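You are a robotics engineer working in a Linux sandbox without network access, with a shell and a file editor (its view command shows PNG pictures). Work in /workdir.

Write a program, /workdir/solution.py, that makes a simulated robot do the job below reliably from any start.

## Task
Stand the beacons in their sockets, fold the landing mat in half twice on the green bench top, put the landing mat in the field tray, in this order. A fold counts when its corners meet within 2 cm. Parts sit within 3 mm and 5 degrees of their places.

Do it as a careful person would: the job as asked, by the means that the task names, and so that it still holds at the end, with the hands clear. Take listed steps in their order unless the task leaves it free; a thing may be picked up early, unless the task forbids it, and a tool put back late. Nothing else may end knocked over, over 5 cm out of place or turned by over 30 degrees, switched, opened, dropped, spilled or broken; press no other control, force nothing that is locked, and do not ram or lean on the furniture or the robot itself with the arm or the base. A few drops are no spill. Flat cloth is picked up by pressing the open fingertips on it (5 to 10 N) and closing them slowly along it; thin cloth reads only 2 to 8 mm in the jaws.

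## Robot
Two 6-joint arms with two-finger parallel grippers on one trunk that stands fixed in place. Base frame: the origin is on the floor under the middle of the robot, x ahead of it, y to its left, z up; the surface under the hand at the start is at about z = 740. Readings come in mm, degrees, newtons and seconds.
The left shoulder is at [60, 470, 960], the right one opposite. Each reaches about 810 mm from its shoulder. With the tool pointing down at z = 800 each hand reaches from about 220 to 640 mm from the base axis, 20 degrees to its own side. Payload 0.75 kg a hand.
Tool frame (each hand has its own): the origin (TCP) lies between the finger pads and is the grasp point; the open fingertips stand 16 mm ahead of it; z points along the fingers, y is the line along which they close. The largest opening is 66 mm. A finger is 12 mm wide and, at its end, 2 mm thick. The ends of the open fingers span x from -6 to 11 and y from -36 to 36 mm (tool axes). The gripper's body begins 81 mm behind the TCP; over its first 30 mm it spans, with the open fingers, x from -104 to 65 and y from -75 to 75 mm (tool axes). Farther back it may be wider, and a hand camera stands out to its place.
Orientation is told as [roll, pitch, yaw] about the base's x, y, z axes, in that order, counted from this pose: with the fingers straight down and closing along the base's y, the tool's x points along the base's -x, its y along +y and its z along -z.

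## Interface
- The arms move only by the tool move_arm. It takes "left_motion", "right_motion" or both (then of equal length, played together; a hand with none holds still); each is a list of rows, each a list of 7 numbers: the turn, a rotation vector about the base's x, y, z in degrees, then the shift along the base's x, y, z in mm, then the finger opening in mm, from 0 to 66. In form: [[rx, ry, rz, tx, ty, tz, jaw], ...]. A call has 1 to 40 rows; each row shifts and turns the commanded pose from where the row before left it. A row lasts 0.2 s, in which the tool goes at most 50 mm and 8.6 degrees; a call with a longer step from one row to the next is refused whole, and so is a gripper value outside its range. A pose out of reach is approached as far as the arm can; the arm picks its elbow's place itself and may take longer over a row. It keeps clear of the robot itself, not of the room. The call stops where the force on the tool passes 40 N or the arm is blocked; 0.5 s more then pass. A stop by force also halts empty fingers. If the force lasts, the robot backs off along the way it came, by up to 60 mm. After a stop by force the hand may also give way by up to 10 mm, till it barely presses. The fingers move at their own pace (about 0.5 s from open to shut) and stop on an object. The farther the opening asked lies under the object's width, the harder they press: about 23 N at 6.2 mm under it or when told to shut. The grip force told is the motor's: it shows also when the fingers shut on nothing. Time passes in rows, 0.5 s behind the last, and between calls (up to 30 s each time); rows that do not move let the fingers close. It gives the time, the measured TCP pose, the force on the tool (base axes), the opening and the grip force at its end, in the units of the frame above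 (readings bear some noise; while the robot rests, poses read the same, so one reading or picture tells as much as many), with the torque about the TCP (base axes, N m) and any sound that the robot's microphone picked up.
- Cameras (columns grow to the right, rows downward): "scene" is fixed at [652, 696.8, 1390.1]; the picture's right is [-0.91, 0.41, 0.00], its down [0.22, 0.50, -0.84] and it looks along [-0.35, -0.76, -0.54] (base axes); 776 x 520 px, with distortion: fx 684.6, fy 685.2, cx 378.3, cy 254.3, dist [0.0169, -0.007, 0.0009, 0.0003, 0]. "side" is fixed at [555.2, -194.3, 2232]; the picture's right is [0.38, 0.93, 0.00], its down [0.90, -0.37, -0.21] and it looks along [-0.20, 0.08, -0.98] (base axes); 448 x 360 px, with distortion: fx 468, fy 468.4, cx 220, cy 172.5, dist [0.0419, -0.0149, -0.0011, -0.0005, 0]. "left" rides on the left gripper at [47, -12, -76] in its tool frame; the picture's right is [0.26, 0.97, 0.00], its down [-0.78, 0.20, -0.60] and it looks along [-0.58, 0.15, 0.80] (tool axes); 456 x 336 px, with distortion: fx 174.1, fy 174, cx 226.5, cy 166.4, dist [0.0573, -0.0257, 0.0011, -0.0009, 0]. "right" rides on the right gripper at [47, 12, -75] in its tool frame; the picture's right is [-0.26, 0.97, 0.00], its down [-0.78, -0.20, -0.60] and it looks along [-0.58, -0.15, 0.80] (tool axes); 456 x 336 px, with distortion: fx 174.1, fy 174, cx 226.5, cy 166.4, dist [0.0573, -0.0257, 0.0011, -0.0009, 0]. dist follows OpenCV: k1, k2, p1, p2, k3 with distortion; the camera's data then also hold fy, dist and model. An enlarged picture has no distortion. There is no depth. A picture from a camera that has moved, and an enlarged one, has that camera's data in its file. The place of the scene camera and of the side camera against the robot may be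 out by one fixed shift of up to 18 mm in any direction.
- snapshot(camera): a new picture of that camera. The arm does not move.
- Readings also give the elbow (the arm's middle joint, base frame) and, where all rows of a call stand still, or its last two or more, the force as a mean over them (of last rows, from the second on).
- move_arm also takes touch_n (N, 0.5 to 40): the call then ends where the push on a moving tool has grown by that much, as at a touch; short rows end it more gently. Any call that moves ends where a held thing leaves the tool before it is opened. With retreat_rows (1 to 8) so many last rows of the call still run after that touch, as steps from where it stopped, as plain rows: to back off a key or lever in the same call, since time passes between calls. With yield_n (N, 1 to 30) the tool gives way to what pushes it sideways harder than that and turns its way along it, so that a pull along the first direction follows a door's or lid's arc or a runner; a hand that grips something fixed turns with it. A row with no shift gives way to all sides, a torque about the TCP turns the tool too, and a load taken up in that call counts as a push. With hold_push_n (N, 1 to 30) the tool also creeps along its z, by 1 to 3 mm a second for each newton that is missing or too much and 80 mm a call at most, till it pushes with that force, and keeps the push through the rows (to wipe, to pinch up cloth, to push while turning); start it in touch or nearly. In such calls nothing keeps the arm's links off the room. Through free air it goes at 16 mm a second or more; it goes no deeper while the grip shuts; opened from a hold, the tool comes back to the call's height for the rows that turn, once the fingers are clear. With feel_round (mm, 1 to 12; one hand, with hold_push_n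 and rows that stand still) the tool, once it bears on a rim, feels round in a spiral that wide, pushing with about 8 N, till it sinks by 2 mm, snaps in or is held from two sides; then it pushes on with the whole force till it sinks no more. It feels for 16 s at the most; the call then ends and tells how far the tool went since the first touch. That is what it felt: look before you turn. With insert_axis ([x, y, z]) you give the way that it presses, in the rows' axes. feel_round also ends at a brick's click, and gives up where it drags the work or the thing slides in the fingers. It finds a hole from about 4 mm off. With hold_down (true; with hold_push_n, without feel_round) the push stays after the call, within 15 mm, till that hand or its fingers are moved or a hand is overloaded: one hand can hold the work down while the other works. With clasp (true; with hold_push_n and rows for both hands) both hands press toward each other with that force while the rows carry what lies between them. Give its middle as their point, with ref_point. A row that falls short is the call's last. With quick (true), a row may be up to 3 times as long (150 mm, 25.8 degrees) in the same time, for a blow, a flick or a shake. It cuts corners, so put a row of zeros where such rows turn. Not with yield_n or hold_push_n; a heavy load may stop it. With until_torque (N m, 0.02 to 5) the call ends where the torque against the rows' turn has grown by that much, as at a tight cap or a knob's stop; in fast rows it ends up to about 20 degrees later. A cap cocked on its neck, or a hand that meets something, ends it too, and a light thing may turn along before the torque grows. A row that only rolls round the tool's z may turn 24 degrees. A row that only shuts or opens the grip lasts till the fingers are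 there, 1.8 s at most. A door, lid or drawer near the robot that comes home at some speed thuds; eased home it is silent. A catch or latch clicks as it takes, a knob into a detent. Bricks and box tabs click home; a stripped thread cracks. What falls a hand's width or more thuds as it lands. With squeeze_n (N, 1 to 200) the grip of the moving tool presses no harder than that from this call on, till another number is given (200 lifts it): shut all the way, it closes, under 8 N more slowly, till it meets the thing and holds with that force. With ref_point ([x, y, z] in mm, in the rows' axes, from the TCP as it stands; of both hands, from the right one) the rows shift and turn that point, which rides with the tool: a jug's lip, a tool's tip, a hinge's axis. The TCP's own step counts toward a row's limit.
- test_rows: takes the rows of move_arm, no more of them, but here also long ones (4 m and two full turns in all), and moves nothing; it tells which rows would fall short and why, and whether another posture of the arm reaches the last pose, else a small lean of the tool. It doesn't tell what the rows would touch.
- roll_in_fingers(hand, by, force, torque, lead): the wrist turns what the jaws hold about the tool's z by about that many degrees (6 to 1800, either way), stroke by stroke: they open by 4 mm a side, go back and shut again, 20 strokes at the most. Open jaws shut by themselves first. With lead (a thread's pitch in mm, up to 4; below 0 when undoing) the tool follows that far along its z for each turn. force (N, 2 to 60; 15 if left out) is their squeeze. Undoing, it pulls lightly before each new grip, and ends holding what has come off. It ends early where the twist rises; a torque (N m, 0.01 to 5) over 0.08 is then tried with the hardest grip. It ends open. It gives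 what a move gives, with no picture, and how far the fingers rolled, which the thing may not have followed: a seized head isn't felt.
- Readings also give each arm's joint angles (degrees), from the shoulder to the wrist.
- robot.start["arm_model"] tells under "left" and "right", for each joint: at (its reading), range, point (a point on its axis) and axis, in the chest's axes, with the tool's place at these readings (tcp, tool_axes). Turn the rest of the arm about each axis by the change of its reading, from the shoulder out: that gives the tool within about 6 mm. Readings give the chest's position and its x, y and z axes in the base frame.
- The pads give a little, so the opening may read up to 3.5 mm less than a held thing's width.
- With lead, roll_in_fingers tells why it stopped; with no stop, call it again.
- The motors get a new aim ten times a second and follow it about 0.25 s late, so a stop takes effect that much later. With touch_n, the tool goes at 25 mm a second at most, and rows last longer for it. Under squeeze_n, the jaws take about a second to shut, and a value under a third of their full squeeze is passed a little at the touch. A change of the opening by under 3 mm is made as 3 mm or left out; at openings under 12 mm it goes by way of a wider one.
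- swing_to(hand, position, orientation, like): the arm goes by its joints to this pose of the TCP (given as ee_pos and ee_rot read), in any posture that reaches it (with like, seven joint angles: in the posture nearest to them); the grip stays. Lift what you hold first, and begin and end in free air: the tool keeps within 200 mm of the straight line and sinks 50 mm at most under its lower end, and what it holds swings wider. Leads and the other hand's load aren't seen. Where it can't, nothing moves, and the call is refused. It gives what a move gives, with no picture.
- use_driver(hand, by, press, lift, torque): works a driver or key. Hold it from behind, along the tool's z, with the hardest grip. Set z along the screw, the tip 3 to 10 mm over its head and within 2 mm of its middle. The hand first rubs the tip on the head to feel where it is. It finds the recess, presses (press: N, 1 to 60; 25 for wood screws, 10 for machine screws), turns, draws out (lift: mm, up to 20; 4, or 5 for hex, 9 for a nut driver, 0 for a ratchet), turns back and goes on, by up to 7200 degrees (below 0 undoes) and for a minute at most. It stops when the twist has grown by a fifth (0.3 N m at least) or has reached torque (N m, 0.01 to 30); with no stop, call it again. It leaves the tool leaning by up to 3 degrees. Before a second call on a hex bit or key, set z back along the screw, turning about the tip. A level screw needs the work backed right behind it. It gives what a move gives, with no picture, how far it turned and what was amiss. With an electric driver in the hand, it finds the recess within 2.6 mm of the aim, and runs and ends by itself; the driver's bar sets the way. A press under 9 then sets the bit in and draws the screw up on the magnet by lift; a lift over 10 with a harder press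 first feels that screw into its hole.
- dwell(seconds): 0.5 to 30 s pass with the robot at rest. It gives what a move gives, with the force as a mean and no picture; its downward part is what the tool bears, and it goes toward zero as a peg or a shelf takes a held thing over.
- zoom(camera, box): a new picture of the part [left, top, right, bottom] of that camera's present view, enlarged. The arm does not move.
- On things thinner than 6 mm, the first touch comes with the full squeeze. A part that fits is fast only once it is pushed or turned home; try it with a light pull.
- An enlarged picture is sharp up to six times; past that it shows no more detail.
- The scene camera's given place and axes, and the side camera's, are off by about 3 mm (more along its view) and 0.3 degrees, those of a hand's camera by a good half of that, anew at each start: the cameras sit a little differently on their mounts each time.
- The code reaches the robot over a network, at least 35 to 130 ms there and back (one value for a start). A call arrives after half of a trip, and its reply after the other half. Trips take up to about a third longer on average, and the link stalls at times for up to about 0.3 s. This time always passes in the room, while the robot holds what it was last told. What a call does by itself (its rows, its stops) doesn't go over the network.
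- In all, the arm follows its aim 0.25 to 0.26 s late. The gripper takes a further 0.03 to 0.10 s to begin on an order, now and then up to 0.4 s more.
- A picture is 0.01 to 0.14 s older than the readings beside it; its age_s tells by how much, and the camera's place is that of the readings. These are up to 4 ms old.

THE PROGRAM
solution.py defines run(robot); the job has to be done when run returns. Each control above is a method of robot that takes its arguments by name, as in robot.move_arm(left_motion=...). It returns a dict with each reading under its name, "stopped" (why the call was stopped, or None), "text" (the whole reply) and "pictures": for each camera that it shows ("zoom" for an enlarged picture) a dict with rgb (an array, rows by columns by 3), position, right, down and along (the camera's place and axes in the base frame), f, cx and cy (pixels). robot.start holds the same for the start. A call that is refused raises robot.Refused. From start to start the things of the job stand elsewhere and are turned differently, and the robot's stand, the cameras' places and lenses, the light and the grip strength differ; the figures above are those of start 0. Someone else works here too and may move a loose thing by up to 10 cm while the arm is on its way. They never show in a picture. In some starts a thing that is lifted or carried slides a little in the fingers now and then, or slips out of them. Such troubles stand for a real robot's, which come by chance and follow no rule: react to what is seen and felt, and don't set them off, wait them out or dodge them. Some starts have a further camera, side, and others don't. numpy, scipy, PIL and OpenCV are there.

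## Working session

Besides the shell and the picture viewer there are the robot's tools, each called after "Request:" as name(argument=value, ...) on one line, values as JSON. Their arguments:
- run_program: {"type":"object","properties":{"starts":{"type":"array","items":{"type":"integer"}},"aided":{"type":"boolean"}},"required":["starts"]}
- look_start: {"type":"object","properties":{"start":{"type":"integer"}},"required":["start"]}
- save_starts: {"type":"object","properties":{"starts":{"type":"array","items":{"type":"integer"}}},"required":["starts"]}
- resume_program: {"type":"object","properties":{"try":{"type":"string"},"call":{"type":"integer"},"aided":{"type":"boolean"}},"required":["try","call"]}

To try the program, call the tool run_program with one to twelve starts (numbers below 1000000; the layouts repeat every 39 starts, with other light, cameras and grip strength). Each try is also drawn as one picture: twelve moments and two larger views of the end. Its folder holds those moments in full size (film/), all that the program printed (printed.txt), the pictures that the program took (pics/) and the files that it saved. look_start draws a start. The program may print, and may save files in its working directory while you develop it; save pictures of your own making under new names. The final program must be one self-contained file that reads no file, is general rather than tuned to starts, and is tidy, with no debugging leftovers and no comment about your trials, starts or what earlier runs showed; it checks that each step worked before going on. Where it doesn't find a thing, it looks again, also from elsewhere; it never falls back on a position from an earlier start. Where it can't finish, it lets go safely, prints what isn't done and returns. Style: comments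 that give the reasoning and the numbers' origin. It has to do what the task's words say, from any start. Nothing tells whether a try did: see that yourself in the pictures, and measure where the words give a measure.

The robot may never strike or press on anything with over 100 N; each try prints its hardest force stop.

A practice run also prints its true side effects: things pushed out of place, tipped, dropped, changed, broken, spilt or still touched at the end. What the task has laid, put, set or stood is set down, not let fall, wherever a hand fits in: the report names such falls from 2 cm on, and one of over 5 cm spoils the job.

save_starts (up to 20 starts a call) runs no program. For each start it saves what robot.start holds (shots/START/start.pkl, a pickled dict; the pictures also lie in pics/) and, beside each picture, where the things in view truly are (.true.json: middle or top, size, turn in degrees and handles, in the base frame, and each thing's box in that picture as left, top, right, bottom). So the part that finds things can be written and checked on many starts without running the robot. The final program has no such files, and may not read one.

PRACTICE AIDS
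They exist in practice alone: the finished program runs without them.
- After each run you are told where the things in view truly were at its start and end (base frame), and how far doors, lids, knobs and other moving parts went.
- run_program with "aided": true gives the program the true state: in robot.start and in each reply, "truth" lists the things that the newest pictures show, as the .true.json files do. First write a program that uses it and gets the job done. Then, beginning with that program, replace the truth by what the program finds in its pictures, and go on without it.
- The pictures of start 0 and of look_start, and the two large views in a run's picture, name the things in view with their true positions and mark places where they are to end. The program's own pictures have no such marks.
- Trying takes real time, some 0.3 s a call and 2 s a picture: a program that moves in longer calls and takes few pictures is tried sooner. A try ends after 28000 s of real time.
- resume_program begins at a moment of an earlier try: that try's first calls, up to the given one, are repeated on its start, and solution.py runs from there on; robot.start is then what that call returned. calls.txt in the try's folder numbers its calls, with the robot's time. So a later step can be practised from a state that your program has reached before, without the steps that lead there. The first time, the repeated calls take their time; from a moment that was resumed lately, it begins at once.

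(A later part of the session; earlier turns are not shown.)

```bash
cd /workdir && cat src/00*.py src/05_dev.py src/10_geometry.py src/20_vision.py
```

```text
import pickle, os, time
DEV = dict(calls=0, n=0, truth=None, quiet=False)
def rnd(v, k=0):
    import numpy as np
    v = np.round(np.asarray(v, float), k)
    return (v.astype(int) if k == 0 else v).tolist()
def say(*a):
    with open('log.txt', 'a') as f: print(*a, file=f)
def log_move(rig, rows, options):
    r = rig.readings; out = []
    for h in rows:
        P = rig.pose(h); e = Rotation.from_matrix(P.R @ FINGERS_DOWN).as_euler('xyz', degrees=True)
        out.append(('%s %s %s F%s o%.1f g%.0f' % (h[0], rnd(P.p, 1), rnd(e, 1), rnd(r[h + '_force']), r[h + '_opening'], r[h + '_finger_force'])).replace(', ', ','))
    DEV['calls'] += 1
    say(' %d t=%.0f' % (DEV['calls'], r['clock']), ' | '.join(out), ' '.join(k for k in options if k != 'insert_axis'), (r['stopped'] or '')[:110], r.get('sound') or '')
def log_truth(reply):
    DEV['calls'] += 1
    t = reply.get('truth')
    if t:
        t = t['things'] if isinstance(t, dict) else t
        DEV['truth'] = t
        for m in t:
            if m['name'] == 'landing mat' and m['own_corners'] != DEV.get('mat'):
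                DEV['mat'] = m['own_corners']; say('  TRUE mat', rnd(m['own_corners']), 'top', m['top_z'], 'open', m['lies_open'])
def log_fit(rig, side, view, marks, fit):
    say(('  fit d%d %s %s %s sd%s %d/%d' % (DEV['n'] + 1, side, rnd(fit.turn, 1), rnd(fit.shift), rnd(fit.spread[:3], 1) + rnd(fit.spread[3:]), fit.met.sum(), fit.in_sight.sum())).replace(', ', ','))
    im = view.rgb.copy(); uv = marks_in_picture(view, marks)[1]
    for (u, v), ok in zip(uv[fit.in_sight], fit.met[fit.in_sight]): cv2.circle(im, (int(round(u)), int(round(v))), 1, (0, 0, 255) if ok else (255, 0, 255), -1)
    save('fit_' + side, im)
def save(name, im):
    DEV['n'] += 1
    cv2.imwrite('d%03d_%s.png' % (DEV['n'], name), np.clip(im, 0, 255).astype(np.uint8)[..., ::-1])
def save_plan(name, plan, lines=(), dots=()):
    im = np.clip(plan.rgb, 0, 255).astype(np.uint8)
    for l in lines: cv2.polylines(im, [np.round(np.asarray(l) - plan.low).astype(np.int32)], False, (0, 255, 255), 1)
    for d in dots: cv2.circle(im, tuple(int(x) for x in np.round(np.asarray(d)[:2] - plan.low)), 3, (255, 0, 255), -1)
    save(name, im.transpose(1, 0, 2)[::-1, ::-1])
def log_dome(view, foot, uv, offset):
    if norm(foot - view.eye) > 400: return
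    say('  dome d%d' % (DEV['n'] + 1), rnd(foot, 1), 'n', len(offset), 'rms %.2f' % np.sqrt(np.mean(offset**2)))
    if DEV['quiet']: return
    im = cv2.resize(view.rgb, None, fx=2, fy=2, interpolation=cv2.INTER_CUBIC)
    cv2.polylines(im, [np.round(silhouette(view, foot + BEACON) * 2 + 0.5).astype(np.int32)], True, (0, 255, 255), 1)
    for u, v in uv: cv2.circle(im, (int(round(2 * u + .5)), int(round(2 * v + .5))), 1, (0, 0, 255), -1)
    save('dome', im)
import copy
import itertools
from functools import cached_property
from typing import NamedTuple

import cv2
import numpy as np
from scipy.spatial.transform import Rotation

# Lengths are in mm, angles in degrees, forces in N; places are in the base frame.
BENCH = 740.0            # height of the bench top, from the task
TIP = 16.0               # the fingertips stand this far ahead of the TCP
WIDE = 66.0              # largest opening
UPPER_ARM, FOREARM, WRIST = 305.8, 300.0, 199.7   # link lengths, from the arm model
SHOULDER = {"left": np.array([60.0, 470.0, 960.0]), "right": np.array([60.0, -470.0, 960.0])}
STAND_FRONT, STAND_TOP = 173.0, 846.0             # the robot's own stand, triangulated in pictures
FINGERS_DOWN = np.diag([-1.0, 1.0, -1.0])         # tool axes at roll = pitch = yaw = 0
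UP = np.array([0.0, 0.0, 1.0])


class Pose(NamedTuple):
    """Place of a TCP and the tool's axes (as columns)."""
    p: np.ndarray
    R: np.ndarray

    def shifted(self, by):
        return Pose(self.p + by, self.R)


def unit(v):
    v = np.asarray(v, float)
    return v / max(np.linalg.norm(v), 1e-9)


def norm(v):
    return np.linalg.norm(v, axis=-1)


def at_height(xy, z):
    return np.array([xy[0], xy[1], z], float)


def way(angle):
    """Level unit vector (x, y) of a heading."""
    return np.array([np.cos(np.radians(angle)), np.sin(np.radians(angle))])


def heading_of(v):
    return float(np.degrees(np.arctan2(v[1], v[0])))


def wrap(angle):
    return (angle + 180.0) % 360.0 - 180.0


def left_of(v):
    """The (x, y) vector or vectors turned a quarter turn to the left."""
    return np.stack([-v[..., 1], v[..., 0]], -1)


def turn(vector):
    return Rotation.from_rotvec(vector, degrees=True).as_matrix()


def turn_vector(R):
    return Rotation.from_matrix(R).as_rotvec(degrees=True)


def tool_axes(heading, lean=0.0):
    """Fingers down, the hand camera looking toward `heading`, the fingertips leaning that way by
    `lean`. The lean is about the closing line, so both fingertips stay at one height."""
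    return Rotation.from_euler("yz", [-lean, heading], degrees=True).as_matrix() @ FINGERS_DOWN


def tips_at(point, R):
    """The pose that has the middle between the fingertips at `point`."""
    return Pose(np.asarray(point, float) - TIP * R[:, 2], R)


def reach_to_spare(side, pose):
    """How much farther out the wrist could go. Joint 2 ends with the upper arm 9 degrees above
    level, which shortens the reach for wrists below that line."""
    d = pose.p - WRIST * pose.R[:, 2] - SHOULDER[side]
    out = np.hypot(d[0], d[1])
    if d[2] > out * np.tan(np.radians(9.0)):
        return UPPER_ARM + FOREARM - np.hypot(out, d[2])
    elbow = UPPER_ARM * way(9.0)
    if out < elbow[0]:
        return FOREARM
    return FOREARM - np.hypot(out - elbow[0], d[2] - elbow[1])


# Corners of the hand's bulk in tool axes: finger rail, hand camera, and the box opposite the camera.
HAND = np.array([(x, y, z) for xs, ys, zs in (((-35, 30), (-76, 76), (-81, -125)), ((30, 66), (-32, 32), (-60, -100)),
                                              ((-104, -35), (-28, 28), (-81, -150)))
                 for x in xs for y in ys for z in zs], float)


def stand_clearance(pose):
    corners = pose.p + HAND @ pose.R.T
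    return np.maximum(corners[:, 0] - STAND_FRONT, corners[:, 2] - STAND_TOP).min()


def elbow_of(side, pose):
    """The elbow's place (elbow up) for a pose."""
    d = pose.p - WRIST * pose.R[:, 2] - SHOULDER[side]
    out, far = np.hypot(d[0], d[1]), min(norm(d), UPPER_ARM + FOREARM - 1)
    rise = np.arctan2(d[2], out) + np.arccos((UPPER_ARM**2 + far**2 - FOREARM**2) / (2 * UPPER_ARM * far))
    return SHOULDER[side] + UPPER_ARM * at_height(np.cos(rise) * d[:2] / out, np.sin(rise))


def arm_balls(side, pose):
    """Balls (x, y, z, radius) that cover an arm, to tell what it hides from a camera."""
    wrist, elbow = pose.p - WRIST * pose.R[:, 2], elbow_of(side, pose)
    balls = [(*(a + (b - a) * t), 55.0)
             for a, b in ((SHOULDER[side] - 110 * UP, SHOULDER[side]), (SHOULDER[side], elbow), (elbow, wrist))
             for t in np.linspace(0, 1, 8)]
    hand = [(0, 0, -170, 55), (0, 0, -120, 55), (0, 50, -100, 50), (0, -50, -100, 50), (-75, 0, -120, 55),
            (45, 0, -85, 32), (0, 35, -50, 42), (0, -35, -50, 42), (0, 25, -5, 30), (0, -25, -5, 30)]
    return np.array(balls + [(*(pose.p + pose.R @ ball[:3]), ball[3]) for ball in hand])


def hidden(eye, points, balls):
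    """Which points an eye cannot see for the balls or for the robot's stand."""
    d = points - eye
    far = norm(d)
    d = d / far[:, None]
    out = np.zeros(len(points), bool)
    for *middle, radius in balls:
        to = np.array(middle) - eye
        along = d @ to
        out |= (along > 0) & (along < far + radius) & (to @ to - along**2 < radius**2)
    if eye[2] > STAND_TOP:
        crossing = eye[0] + d[:, 0] * (STAND_TOP - eye[2]) / np.minimum(d[:, 2], -1e-6)
        out |= crossing < STAND_FRONT + 4
    return out


# ---------------------------------------------------------------- pictures

GREEN, ORANGE, YELLOW, AMBER = range(4)   # bench, mat, sockets, beacon domes


class View:
    """A picture with its camera. `blind` marks pixels that show the robot itself."""

    def __init__(self, picture):
        self.rgb = np.asarray(picture["rgb"])
        self.eye = np.array(picture["position"], float)
        self.axes = np.array([picture["right"], picture["down"], picture["along"]], float)
        self.f = np.array([picture["f"], picture.get("fy", picture["f"])], float)
        self.centre = np.array([picture["cx"], picture["cy"]], float)
        self.dist = np.array(picture.get("dist", np.zeros(5)), float)
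        self.size = np.array(self.rgb.shape[1::-1])
        self.blind = np.zeros(self.rgb.shape[:2], bool)

    def correct(self, R, shift, pivot):
        """Turn the camera about `pivot` and shift it."""
        self.eye = pivot + shift + R @ (self.eye - pivot)
        self.axes = self.axes @ R.T

    def project(self, points):
        q = (np.asarray(points, float) - self.eye) @ self.axes.T
        x, y = (q[..., k] / np.maximum(q[..., 2], 1e-3) for k in (0, 1))
        k1, k2, p1, p2, k3 = self.dist
        r = np.minimum(x * x + y * y, 3.0)    # the lens model folds back outside the picture
        gain = 1 + r * (k1 + r * (k2 + r * k3))
        uv = np.stack([x * gain + 2 * p1 * x * y + p2 * (r + 2 * x * x),
                       y * gain + p1 * (r + 2 * y * y) + 2 * p2 * x * y], -1) * self.f + self.centre
        return np.where((q[..., 2:] > 5) & (np.abs(x) + np.abs(y) < 6)[..., None], uv, -1e4)

    def rays(self, uv):
        K = np.array([[self.f[0], 0, self.centre[0]], [0, self.f[1], self.centre[1]], [0, 0, 1]])
        flat = cv2.undistortPoints(np.array(uv, float).reshape(-1, 1, 2), K, self.dist).reshape(-1, 2)
        return np.c_[flat, np.ones(len(flat))] @ self.axes

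    def on_plane(self, uv, z=BENCH):
        d = self.rays(uv)
        return self.eye + d * ((z - self.eye[2]) / np.minimum(d[:, 2], -1e-3))[:, None]

    def inside(self, uv, margin=2):
        return ((uv >= margin) & (uv <= self.size - 1 - margin)).all(-1)

    def sees(self, points):
        uv = self.project(points)
        return self.inside(uv) & (self.sample(self.blind, uv) == 0)

    @staticmethod
    def sample(image, uv):
        uv = np.asarray(uv, np.float32)
        grid = uv.reshape(len(uv), -1, 2)
        got = cv2.remap(np.asarray(image, np.float32), grid[..., 0], grid[..., 1], cv2.INTER_LINEAR,
                        borderMode=cv2.BORDER_REPLICATE)
        return got.reshape(uv.shape[:-1] + image.shape[2:])

    @cached_property
    def smooth(self):
        return cv2.GaussianBlur(self.rgb.astype(np.float32), (0, 0), 0.8)

    @cached_property
    def masks(self):
        return colour_masks(self.smooth)

    @cached_property
    def levels(self):
        """For each colour a measure that is linear in the pixel, so its steepest step is the edge."""
        r, g, b = np.moveaxis(self.smooth, 2, 0)
        return [2 * g - r - b, r - g, (r + g) / 2 - b, r - b]

    def edges_along(self, colour, uv, normal, reach):
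        """From each pixel, the distance along its normal to the nearest place where the colour
        ends (nan where there is none within reach)."""
        t = np.arange(-reach - 3, reach + 4.0)
        line = uv[:, None] + normal[:, None] * t[:, None]
        level, there = self.sample(self.levels[colour], line), self.sample(self.masks[colour], line) > 0.5
        bad = (self.sample(self.blind, line) > 0) | ~self.inside(line, 1)
        step = level[:, :-2] - level[:, 2:]
        before, here, after = step[:, 1:-3], step[:, 2:-2], step[:, 3:-1]
        ok = ((here >= before) & (here > after) & (here > np.maximum(0.2 * level[:, :-6], 4))
              & (there[:, :-6] | there[:, 1:-5]) & ~(there[:, 5:-1] & there[:, 6:]) & ~bad[:, :-6] & ~bad[:, 6:])
        offset = t[3:-3] + 0.5 * (before - after) / np.minimum(before + after - 2 * here, -1e-6)
        best = np.where(ok, np.abs(offset), np.inf).argmin(1)
        rows = np.arange(len(uv))
        return np.where(ok[rows, best], offset[rows, best], np.nan)


def colour_masks(rgb):
    """Colour classes by log ratios, which brightness leaves alone. A colour cast moves greys along
    u + v = 0; the bench lies at u + v = 0.45, the mat at (-0.8, 0.7), the domes at u = -0.42 and
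    the sockets at u = -0.2, both with v over 0.7."""
    r, g, b = np.moveaxis(np.asarray(rgb, np.float32) + 8, -1, 0)
    u, v, top = np.log(g / r), np.log(g / b), np.maximum(r, g)
    return [(u + v > 0.27) & (u > 0.08) & (v > -0.1) & (v < 0.4) & (top > 42),
            (u < -0.42) & (v > 0.25) & (v < -1.45 * u) & (top > 75),
            (u > -0.33) & (u < 0) & (v > 0.5) & (top > 55),
            (u <= -0.29) & (v > 0.5) & (v > -1.55 * u) & (top > 48)]


def finger_shadow(view, pose, opening):
    """Pixels of a hand's picture that its own fingers cover: hulls of the tapering fingers, with
    a margin for the camera's mount."""
    mask = np.zeros(view.rgb.shape[:2], np.uint8)
    hull = np.array([(x, y, z) for xs, ys, z in (((-7, 8), (-1, 3), 17), ((-14, 19), (-1, 27), -45),
                                                 ((-14, 19), (-1, 27), -80)) for x in xs for y in ys], float)
    for sign in (-1, 1):
        points = (hull + [0, opening / 2, 0]) * [1, sign, 1]
        q = (points @ pose.R.T + pose.p - view.eye) @ view.axes.T
        uv = q[:, :2] / np.maximum(q[:, 2:], 4) * view.f + view.centre
        cv2.fillConvexPoly(mask, cv2.convexHull(np.clip(uv, -5e3, 5e3).astype(np.int32)), 1)
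    return cv2.dilate(mask, np.ones((9, 9), np.uint8)) > 0


def arm_shadow(view, balls):
    """Pixels whose sight of the bench the arms or the stand cut off (worked out on a coarse grid)."""
    w, h = view.size
    u, v = np.meshgrid(np.arange(2, w, 4.0), np.arange(2, h, 4.0))
    cut = hidden(view.eye, view.on_plane(np.c_[u.ravel(), v.ravel()]), balls).reshape(u.shape)
    return cv2.resize(cut.astype(np.uint8), (int(w), int(h)), interpolation=cv2.INTER_NEAREST) > 0


# A mark is a point on an edge where a colour ends: x, y, foot and top height of the wall that it
# belongs to (equal for flat edges), the normal (x, y) out of the colour, and the colour.

def edge_marks(view, colour, spacing=5.0):
    """Marks for the edges of a colour in a picture, taken to lie on the bench."""
    mask = cv2.morphologyEx(view.masks[colour].astype(np.uint8), cv2.MORPH_OPEN, np.ones((3, 3), np.uint8))
    rims = [c[:, 0].astype(float) for c in cv2.findContours(mask, cv2.RETR_LIST, cv2.CHAIN_APPROX_NONE)[0]
            if len(c) > 60]
    if not rims:
        return np.zeros((0, 7))
    uv = np.vstack(rims)
    run = np.vstack([np.roll(c, -3, 0) - np.roll(c, 3, 0) for c in rims])
    straight = norm(run) > 5
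    uv, normal = uv[straight], left_of(run[straight]) / norm(run[straight])[:, None]
    offset = view.edges_along(colour, uv, normal, 3)
    found = np.isfinite(offset)
    if not found.any():
        return np.zeros((0, 7))
    uv, normal = uv[found] + normal[found] * offset[found, None], normal[found]
    points = view.on_plane(uv, BENCH + 0.5)
    outward = left_of((view.on_plane(uv + left_of(normal), BENCH + 0.5) - points)[:, :2])
    outward *= np.sign((outward * (view.on_plane(uv + normal, BENCH + 0.5) - points)[:, :2]).sum(1))[:, None]
    marks = np.c_[points, points[:, 2], outward / np.maximum(norm(outward), 1e-9)[:, None], np.full(len(uv), colour)]
    return marks[np.unique(np.round(marks[:, :2] / spacing), axis=0, return_index=True)[1]]


def marks_in_picture(view, marks):
    """The marks' points as the camera sees them (a wall's foot where its face shows, else its
    top), their pixels, their normals in the picture and the pixels per mm across them."""
    outward = np.c_[marks[:, 4:6], np.zeros(len(marks))]
    facing = ((view.eye[:2] - marks[:, :2]) * outward[:, :2]).sum(1) > 0
    points = np.c_[marks[:, :2], np.where(facing == (marks[:, 6] != GREEN), marks[:, 2], marks[:, 3])]
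    uv = view.project(points)
    normal = left_of(view.project(points + np.cross(UP, outward)) - uv)
    normal /= np.maximum(norm(normal), 1e-9)[:, None]
    scale = (normal * (view.project(points + outward) - uv)).sum(1)
    return points, uv, normal * np.sign(scale)[:, None], np.abs(scale)


class Fit(NamedTuple):
    """A camera's correction (turn vector, shift), its standard errors, and which marks were in
    sight and which of those were met."""
    turn: np.ndarray
    shift: np.ndarray
    spread: np.ndarray
    in_sight: np.ndarray
    met: np.ndarray


def locate(view, marks, pivot, doubt, reaches=(30, 24, 16, 10, 6, 4, 4), slack=1.0, first=(0, 0, 0)):
    """The correction of a view's camera that lays the marks on the picture's edges. `doubt` holds
    the prior errors of the turn and of the shift; `slack` is how far (mm) a good mark may be off."""
    view.masks, view.levels     # worked out once, before the view is copied
    start, x = copy.copy(view), np.r_[first, np.zeros(3)]
    prior = np.diag(1 / np.repeat(doubt, 3)**2.0)
    information = prior

    def moved(by):
        other = copy.copy(start)
        other.correct(turn(by[:3]), by[3:], pivot)
        return other

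    for reach in reaches:
        points, uv, normal, scale = marks_in_picture(moved(x), marks)
        in_sight = view.inside(uv, 4) & (view.sample(view.blind, uv) == 0)
        offset = np.full(len(marks), np.nan)
        for colour in np.unique(marks[in_sight, 6]).astype(int):
            some = in_sight & (marks[:, 6] == colour)
            offset[some] = view.edges_along(colour, uv[some], normal[some], reach)
        met = np.isfinite(offset)
        if met.sum() < 10:
            met[:] = False
            break
        points, normal, goal = points[met], normal[met], (uv + normal * offset[:, None])[met]
        noise = np.hypot(0.5, slack * scale[met])
        for _ in range(4):
            now = moved(x).project(points)
            miss = ((goal - now) * normal).sum(1)
            J = np.stack([((moved(x + d).project(points) - now) * normal).sum(1) / 0.05 for d in 0.05 * np.eye(6)], 1)
            # Geman-McClure weights drop raised cloth and wrong matches; neighbouring marks err
            # alike, so each counts as a tenth of a measurement.
            weight = 0.1 / noise**2 / (1 + (miss / np.maximum(noise, reach / 6))**2)**2
            information = J.T @ (J * weight[:, None]) + prior
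            x = x + np.linalg.solve(information, J.T @ (weight * miss) - prior @ x)
        met[met] = np.abs(miss) < 2 * noise
    return Fit(x[:3], x[3:], np.sqrt(np.diag(np.linalg.inv(information))), in_sight, met)


class Plan:
    """The bench seen from straight above at 1 mm a pixel, pieced together from views; the first
    view that shows a place paints it."""

    def __init__(self, views, low, high, z=BENCH + 1):
        self.low = np.floor(low)
        x, y = np.meshgrid(*(np.arange(a, b) for a, b in zip(self.low, high)))
        points = np.dstack([x, y, np.full(x.shape, z)])
        self.rgb, self.known = np.zeros(points.shape, np.float32), np.zeros(x.shape, bool)
        for view in views:
            uv = view.project(points)
            new = view.inside(uv) & (view.sample(view.blind, uv) == 0) & ~self.known
            self.rgb[new] = view.sample(view.smooth, uv)[new]
            self.known |= new
        self.masks = [mask & self.known for mask in colour_masks(self.rgb)]

    def at(self, image, xy):
        return View.sample(image, np.asarray(xy) - self.low)


def disc(radius):
    return cv2.getStructuringElement(cv2.MORPH_ELLIPSE, (2 * radius + 1, 2 * radius + 1))


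def morph(mask, operation, radius):
    return cv2.morphologyEx(mask.astype(np.uint8), operation, disc(radius)) > 0cat: 'src/00*.py': No such file or directory
```

```bash
cd /workdir && cat src/22_kit.py src/25_mat.py src/30_rig.py
```

```text
# ---------------------------------------------------------------- bench, beacons and tray in pictures

# Sizes measured in enlarged pictures.
BEACON_RADIUS, BEACON_HEIGHT, DOME_RADIUS, DOME_FOOT = 17.5, 59.0, 16.5, 28.0
SOCKET_PITCH, SOCKET_BORE, SOCKET_OUTSIDE = 72.0, 19.0, 23.0
TRAY_FLOOR, SOCKET_TOP, TRAY_RIM = BENCH + 4, BENCH + 19, BENCH + 28
TRAY_INSIDE, TRAY_WALL, SOCKETS_TO_MIDDLE = 240.0, 6.0, 153.0


def circle(count):
    return way(np.arange(count) * 360.0 / count).T


def lathe(profile):
    """Points on a round body, from (radius, height) pairs."""
    return np.vstack([np.c_[radius * circle(48), np.full(48, height)] for radius, height in profile])


DOME = lathe([(DOME_RADIUS, DOME_FOOT)] + [way(a) * DOME_RADIUS + [0, BEACON_HEIGHT - DOME_RADIUS]
                                           for a in range(0, 91, 10)])
BEACON = np.vstack([DOME, lathe([(BEACON_RADIUS, 0), (BEACON_RADIUS, DOME_FOOT)])])
DOME_MIDDLE = 43.0   # height above the foot that the middle of the dome's silhouette stands for


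def blobs(mask, least):
    """Convex hulls of a mask's patches (which closes highlights and bores), with areas and middles."""
    found = []
    for rim in cv2.findContours(mask.astype(np.uint8), cv2.RETR_EXTERNAL, cv2.CHAIN_APPROX_SIMPLE)[0]:
        moments = cv2.moments(cv2.convexHull(rim))
        if moments["m00"] >= least:
            found.append((moments["m00"], np.array([moments["m10"], moments["m01"]]) / moments["m00"]))
    return found


def silhouette(view, points):
    return cv2.convexHull(view.project(points).astype(np.float32))


def shadow_of(view, points):
    mask = np.zeros(view.blind.shape, np.uint8)
    cv2.fillConvexPoly(mask, np.round(silhouette(view, points)).astype(np.int32), 1)
    return morph(mask, cv2.MORPH_DILATE, 3)


def bench_marks(view):
    """Marks on the bench's own edges: those green edges that lie on the hull of all green."""
    count, labels, stats, _ = cv2.connectedComponentsWithStats(
        morph(view.masks[GREEN], cv2.MORPH_OPEN, 2).astype(np.uint8))
    large = [k for k in range(1, count) if stats[k, cv2.CC_STAT_AREA] > 0.02 * labels.size]
    marks = edge_marks(view, GREEN, 12.0)
    if not large or not len(marks):
        return marks[:0]
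    rim = cv2.convexHull(np.argwhere(np.isin(labels, large))[:, ::-1].astype(np.float32))
    hull = view.on_plane(rim[:, 0])[:, :2].astype(np.float32)
    depth = lambda xy: np.array([cv2.pointPolygonTest(hull, tuple(map(float, p)), True) for p in xy])
    here, inside = depth(marks[:, :2]), depth(marks[:, :2] - 20 * marks[:, 4:6])
    return marks[(np.abs(here) < 7) & (inside - here > 18)]


def find_domes(view):
    """Where on the bench beacons would stand to show the amber patches of a picture."""
    places = []
    for area, uv in blobs(morph(view.masks[AMBER] & ~view.blind, cv2.MORPH_OPEN, 1), 12):
        foot = view.on_plane(uv, BENCH + DOME_MIDDLE)[0] - DOME_MIDDLE * UP
        if foot[0] > STAND_FRONT and norm(foot) < 1400:
            share = area / max(cv2.contourArea(silhouette(view, foot + DOME)), 1)
            if 0.35 < share < 2.2:
                places.append(foot)
    return places


def fit_dome(view, foot, height_doubt):
    """The foot of an upright beacon, from its dome's outline; None if the outline doesn't match.
    One picture tells the height only by the dome's size, so it is tied to the guess."""
    view = copy.copy(view)
    view.blind = np.zeros_like(view.blind)      # a held dome stands in front of the fingers
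    normals, guess = circle(36), np.array(foot, float)
    foot, prior = guess.copy(), np.diag(1 / np.array([30.0, 30.0, height_doubt])**2)
    for reach in (16, 10, 6, 4, 3):
        points = foot + DOME[(view.project(foot + DOME) @ normals.T).argmax(0)]
        uv = view.project(points)
        offset = view.edges_along(AMBER, uv, normals, reach)
        met = np.isfinite(offset)
        if met.sum() < 10:
            return None
        J = np.stack([((view.project(points + d) - uv) * normals).sum(1) for d in np.eye(3)], 1)[met]
        weight = 1 / (1 + (offset[met] / max(1.0, reach / 3))**2)**2
        foot += np.linalg.solve(J.T @ (J * weight[:, None]) + prior,
                                J.T @ (weight * offset[met]) - prior @ (foot - guess))
    log_dome(view, foot, uv[met] + normals[met] * offset[met, None], offset[met])  #DEV
    return foot if (np.abs(offset[met]) < 1.5).sum() >= max(10, 0.6 * met.sum()) else None


class Tray(NamedTuple):
    """The middle socket's place and the level direction from it into the tray."""
    origin: np.ndarray
    ahead: np.ndarray

    @property
    def sockets(self):
        return [at_height(self.origin + k * SOCKET_PITCH * left_of(self.ahead), TRAY_FLOOR) for k in (-1, 0, 1)]

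    @property
    def middle(self):
        return self.origin + SOCKETS_TO_MIDDLE * self.ahead

    def covers(self, xy, margin=0.0):
        d = np.asarray(xy)[..., :2] - self.middle
        along, across, half = d @ self.ahead, d @ left_of(self.ahead), TRAY_INSIDE / 2 + TRAY_WALL + margin
        return (np.abs(across) < half) & (along < half) & (along > -half - 54)

    def marks(self):
        """The rings' outer and inner walls, and the three outer walls that stand on the bench."""
        rows = [[*(socket[:2] + radius * out), TRAY_FLOOR, SOCKET_TOP, *(sense * out), YELLOW]
                for socket in self.sockets for radius, sense in ((SOCKET_OUTSIDE, 1), (SOCKET_BORE, -1))
                for out in circle(20)]
        rows += [[*(self.middle + (TRAY_INSIDE / 2 + TRAY_WALL) * out + along * left_of(out)), BENCH, TRAY_RIM, *-out, GREEN]
                 for out in (self.ahead, left_of(self.ahead), -left_of(self.ahead)) for along in range(-110, 111, 11)]
        return np.array(rows)


def find_tray(views, low, high):
    """The tray, by the row of three yellow rings that fits the plan best; None if there is none."""
    plan = Plan(views, low, high, SOCKET_TOP - 2)
    ring = np.zeros((61, 61), np.float32)
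    cv2.circle(ring, (30, 30), int((SOCKET_BORE + SOCKET_OUTSIDE) / 2), 1, 4)
    score = cv2.filter2D(plan.masks[YELLOW].astype(np.float32), -1, ring / ring.sum())
    score = cv2.GaussianBlur(score, (0, 0), 1.5)
    rings, rest = [], score.copy()
    while len(rings) < 4 and rest.max() > 0.15:
        row, column = np.unravel_index(rest.argmax(), rest.shape)
        rings.append(plan.low + [column, row])
        cv2.circle(rest, (int(column), int(row)), 50, 0, -1)
    for trio in itertools.permutations(rings, 3):
        first, middle, last = trio
        if abs(norm(last - first) - 2 * SOCKET_PITCH) < 10 and norm((first + last) / 2 - middle) < 6:
            tray = Tray(np.mean(trio, 0), -left_of(unit(last - first)))
            if tray.ahead[0] > 0:
                return tray
    return None


# ---------------------------------------------------------------- the mat in a plan

MAT = 360.0      # the mat's side and the width of its dark hem, measured in enlarged pictures
HEM = 8.0


class Corner(NamedTuple):
    """A corner of the mat's outline: its tip and the directions of its two edges. Seen from the
    tip, `port` is the edge on the left."""
    tip: np.ndarray
    port: np.ndarray
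    starboard: np.ndarray

    @property
    def inward(self):
        return unit(self.port + self.starboard)


class Mat:
    """The mat's outline in a plan: the largest orange patch with its print and its hem."""

    def __init__(self, plan):
        self.plan = plan
        self.outline = None
        count, labels, stats, _ = cv2.connectedComponentsWithStats(
            morph(morph(plan.masks[ORANGE], cv2.MORPH_OPEN, 1), cv2.MORPH_CLOSE, 12).astype(np.uint8))
        if count < 2 or stats[1:, cv2.CC_STAT_AREA].max() < 4000:
            return
        cloth = labels == 1 + stats[1:, cv2.CC_STAT_AREA].argmax()
        # At a square corner the hem reaches 1.4 times its width beyond the orange.
        hem = morph(cloth, cv2.MORPH_DILATE, int(1.5 * HEM) + 2) & ~plan.masks[GREEN] & ~plan.masks[AMBER] & plan.known
        rim = max(cv2.findContours(morph(cloth | hem, cv2.MORPH_OPEN, 1).astype(np.uint8), cv2.RETR_EXTERNAL,
                                   cv2.CHAIN_APPROX_NONE)[0], key=cv2.contourArea)
        if cv2.contourArea(rim, True) < 0:
            rim = rim[::-1]
        self.mask = cv2.fillPoly(np.zeros(cloth.shape, np.uint8), [rim], 1) > 0
        self.outline = rim[:, 0] + plan.low     # counterclockwise
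        self.area = float(self.mask.sum())
        self.middle = np.argwhere(self.mask).mean(0)[::-1] + plan.low
        self.whole = not (morph(self.mask, cv2.MORPH_DILATE, 4) & ~plan.known).any()

    def corners(self):
        """The four corners of the largest quadrilateral in the outline, counterclockwise."""
        hull = np.sort(cv2.convexHull(self.outline.astype(np.float32), returnPoints=False)[:, 0])
        points = self.outline[hull]
        best, picked = -1.0, None
        for i in range(len(points)):
            for j in range(i + 2, len(points)):
                height = (points - points[i]) @ left_of(points[j] - points[i])
                if np.ptp(height) > best:
                    best, picked = np.ptp(height), (i, j, height.argmin(), height.argmax())
        return [self.corner_at(hull[k]) for k in sorted(picked)]

    def corner_at(self, index):
        n = len(self.outline)
        tip = self.outline[index]
        edges = []
        for sense in (-1, 1):
            run = self.outline[(index + sense * np.arange(1, 70)) % n]
            run = run[(norm(run - tip) > 6) & (norm(run - tip) < 50)]
            edges.append(unit(run.mean(0) - tip) if len(run) else unit(self.middle - tip))
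        return Corner(tip.astype(float), *edges)


# ---------------------------------------------------------------- the robot

SIDES = ("left", "right")


class Trouble(Exception):
    """A step did not work; the text says which."""


class Rig:
    """The arms and cameras. Poses given to it and taken from it are true poses in the frame of
    the main fixed camera; it keeps, for each hand, how far the readings lie from those."""

    def __init__(self, robot):
        self.robot = robot
        self.readings = robot.start
        pictures = robot.start["pictures"]
        if "scene" not in pictures: pictures = {n: robot.snapshot(camera=n)["pictures"][n] for n in ("side", "scene")}  #DEV
        if "clock" not in robot.start: self.readings = robot.dwell(seconds=0.5)  #DEV
        self.fixed = {name: View(pictures[name]) for name in ("side", "scene") if name in pictures}
        self.fixed_fits = {}
        self.jaw = dict.fromkeys(SIDES, WIDE)
        self.error = {side: Pose(np.zeros(3), np.eye(3)) for side in SIDES}
        self.located = dict.fromkeys(SIDES, False)

    def read_pose(self, side):
        R = Rotation.from_euler("xyz", self.readings[side + "_ee_rot"], degrees=True).as_matrix() @ FINGERS_DOWN
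        return Pose(np.array(self.readings[side + "_ee_pos"], float), R)

    def pose(self, side):
        read, error = self.read_pose(side), self.error[side]
        return Pose(read.p + error.p, error.R @ read.R)

    def tips(self, side):
        pose = self.pose(side)
        return pose.p + TIP * pose.R[:, 2]

    def opening(self, side):
        return self.readings[side + "_opening"]

    def play(self, rows, **options):
        """One call of move_arm with rows of (turn, shift, jaw) for each hand; returns why it stopped."""
        motions = {side + "_motion": [[*map(float, w), *map(float, d), float(jaw)] for w, d, jaw in some]
                   for side, some in rows.items()}
        self.readings = self.robot.move_arm(**motions, **options)
        for side, some in rows.items():
            self.jaw[side] = some[-1][2]
        log_move(self, rows, options)  #DEV
        return self.readings["stopped"]

    def follow(self, paths, step=40.0, jaws=None, **options):
        """Move the hands together through lists of poses, `step` mm a row at the most. Rows are
        reckoned from the measured pose, so the joints' lag does not pile up."""
        last = {side: self.pose(side) for side in paths}
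        rows = {side: [] for side in paths}
        jaws = {**self.jaw, **(jaws or {})}
        for goals in zip(*paths.values()):
            legs = {side: (turn_vector(goal.R @ last[side].R.T), goal.p - last[side].p)
                    for side, goal in zip(paths, goals)}
            count = int(max(max(norm(w) / 8.0, norm(d) / step) for w, d in legs.values())) + 1
            for side, (w, d) in legs.items():
                rows[side] += [(w / count, d / count, jaws[side])] * count
            last = dict(zip(paths, goals))
        for first in range(0, len(next(iter(rows.values()))), 40):
            stopped = self.play({side: some[first:first + 40] for side, some in rows.items()}, **options)
            if stopped:
                return stopped
        return None

    def go(self, goals, **options):
        return self.follow({side: [goal] for side, goal in goals.items()}, **options)

    def settle(self, goals, within=1.5, degrees=0.5, tries=3):
        """Joint friction leaves the tool short of its aim; repeating the rest closes in on it."""
        for _ in range(tries):
            off = {side: goal for side, goal in goals.items()
                   if norm(goal.p - self.pose(side).p) > within
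                   or norm(turn_vector(goal.R @ self.pose(side).R.T)) > degrees}
            if not off or self.go(off):
                break

    def set_jaws(self, jaws, **options):
        return self.play({side: [(np.zeros(3), np.zeros(3), jaw)] for side, jaw in jaws.items()}, **options)

    def hold_still(self, sides, rows, **options):
        return self.play({side: [(np.zeros(3), np.zeros(3), self.jaw[side])] * rows for side in sides}, **options)

    def park(self, sides=SIDES):
        """Straight up, then out beside the shoulders, where the arms hide nothing on the bench."""
        paths = {}
        for side in sides:
            now, out = self.pose(side), np.sign(SHOULDER[side][1])
            goal = Pose(np.array([260.0, 600.0 * out, 1050.0]), tool_axes(0))
            if norm(goal.p - now.p) > 40:
                up = now.shifted(UP * max(0.0, 900.0 - now.p[2]))
                via = Pose(np.array([340.0, 420.0 * out, 1030.0]), goal.R) if now.p[1] * out < 420 else goal
                paths[side] = [up, via, goal]
        if paths:
            self.follow(paths, step=48.0)

    def balls(self, sides=SIDES):
        return np.vstack([arm_balls(side, self.pose(side)) for side in sides])

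    def fixed_view(self, name, around=None):
        """A new picture from a fixed camera, enlarged on the points `around` if given."""
        if around is None:
            reply = self.robot.snapshot(camera=name)
            view = View(reply["pictures"][name])
        else:
            whole = self.fixed[name]
            uv = np.clip(whole.project(around), 0, whole.size)
            half = np.clip((np.ptp(uv, axis=0) / whole.size).max(), 1 / 6, 1) * whole.size / 2
            middle = np.clip((uv.min(0) + uv.max(0)) / 2, half, whole.size - half)
            reply = self.robot.zoom(camera=name, box=[int(x) for x in (*(middle - half), *(middle + half))])
            view = View(reply["pictures"]["zoom"])
        log_truth(reply)  #DEV
        if name in self.fixed_fits:
            fit = self.fixed_fits[name]
            view.correct(turn(fit.turn), fit.shift, view.eye)
        view.blind = arm_shadow(view, self.balls())
        return view

    def hand_view(self, side, marks=None, load=None):
        """A new picture from a hand's camera, and the fit that places it among the marks. A good
        fit renews the hand's error: readings are off by up to 6 degrees and, with the fixed
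        camera's own shift, 20 mm; from pose to pose that changes by about 1.5 degrees and 4 mm."""
        reply = self.robot.snapshot(camera=side)
        view = View(reply["pictures"][side])
        log_truth(reply)  #DEV
        read, error = self.read_pose(side), self.error[side]
        shadow = finger_shadow(view, read, self.opening(side))
        view.correct(error.R, error.p, read.p)
        view.blind = shadow | arm_shadow(view, self.balls([s for s in SIDES if s != side]))
        if marks is None:
            return view, None
        if load is not None:
            view.blind |= shadow_of(view, load)
        pivot, doubt = read.p + error.p, (1.5, 4.0) if self.located[side] else (4.0, 10.0)
        fit = locate(view, marks, pivot, doubt)
        if fit.met.sum() < 0.6 * fit.in_sight.sum():     # perhaps caught on the wrong edges
            others = [locate(view, marks, pivot, doubt, first=first) for first in doubt[0] * np.r_[np.eye(3), -np.eye(3)]]
            fit = max([fit] + others, key=lambda f: f.met.sum())
        good = fit.met.sum() >= max(20, 0.3 * fit.in_sight.sum())
        if good:
            view.correct(turn(fit.turn), fit.shift, pivot)
            self.error[side] = Pose(error.p + fit.shift, turn(fit.turn) @ error.R)
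            self.located[side] = True
        log_fit(self, side + ('' if good else '_BAD'), view, marks, fit)  #DEV
        return view, fit if good else None
```

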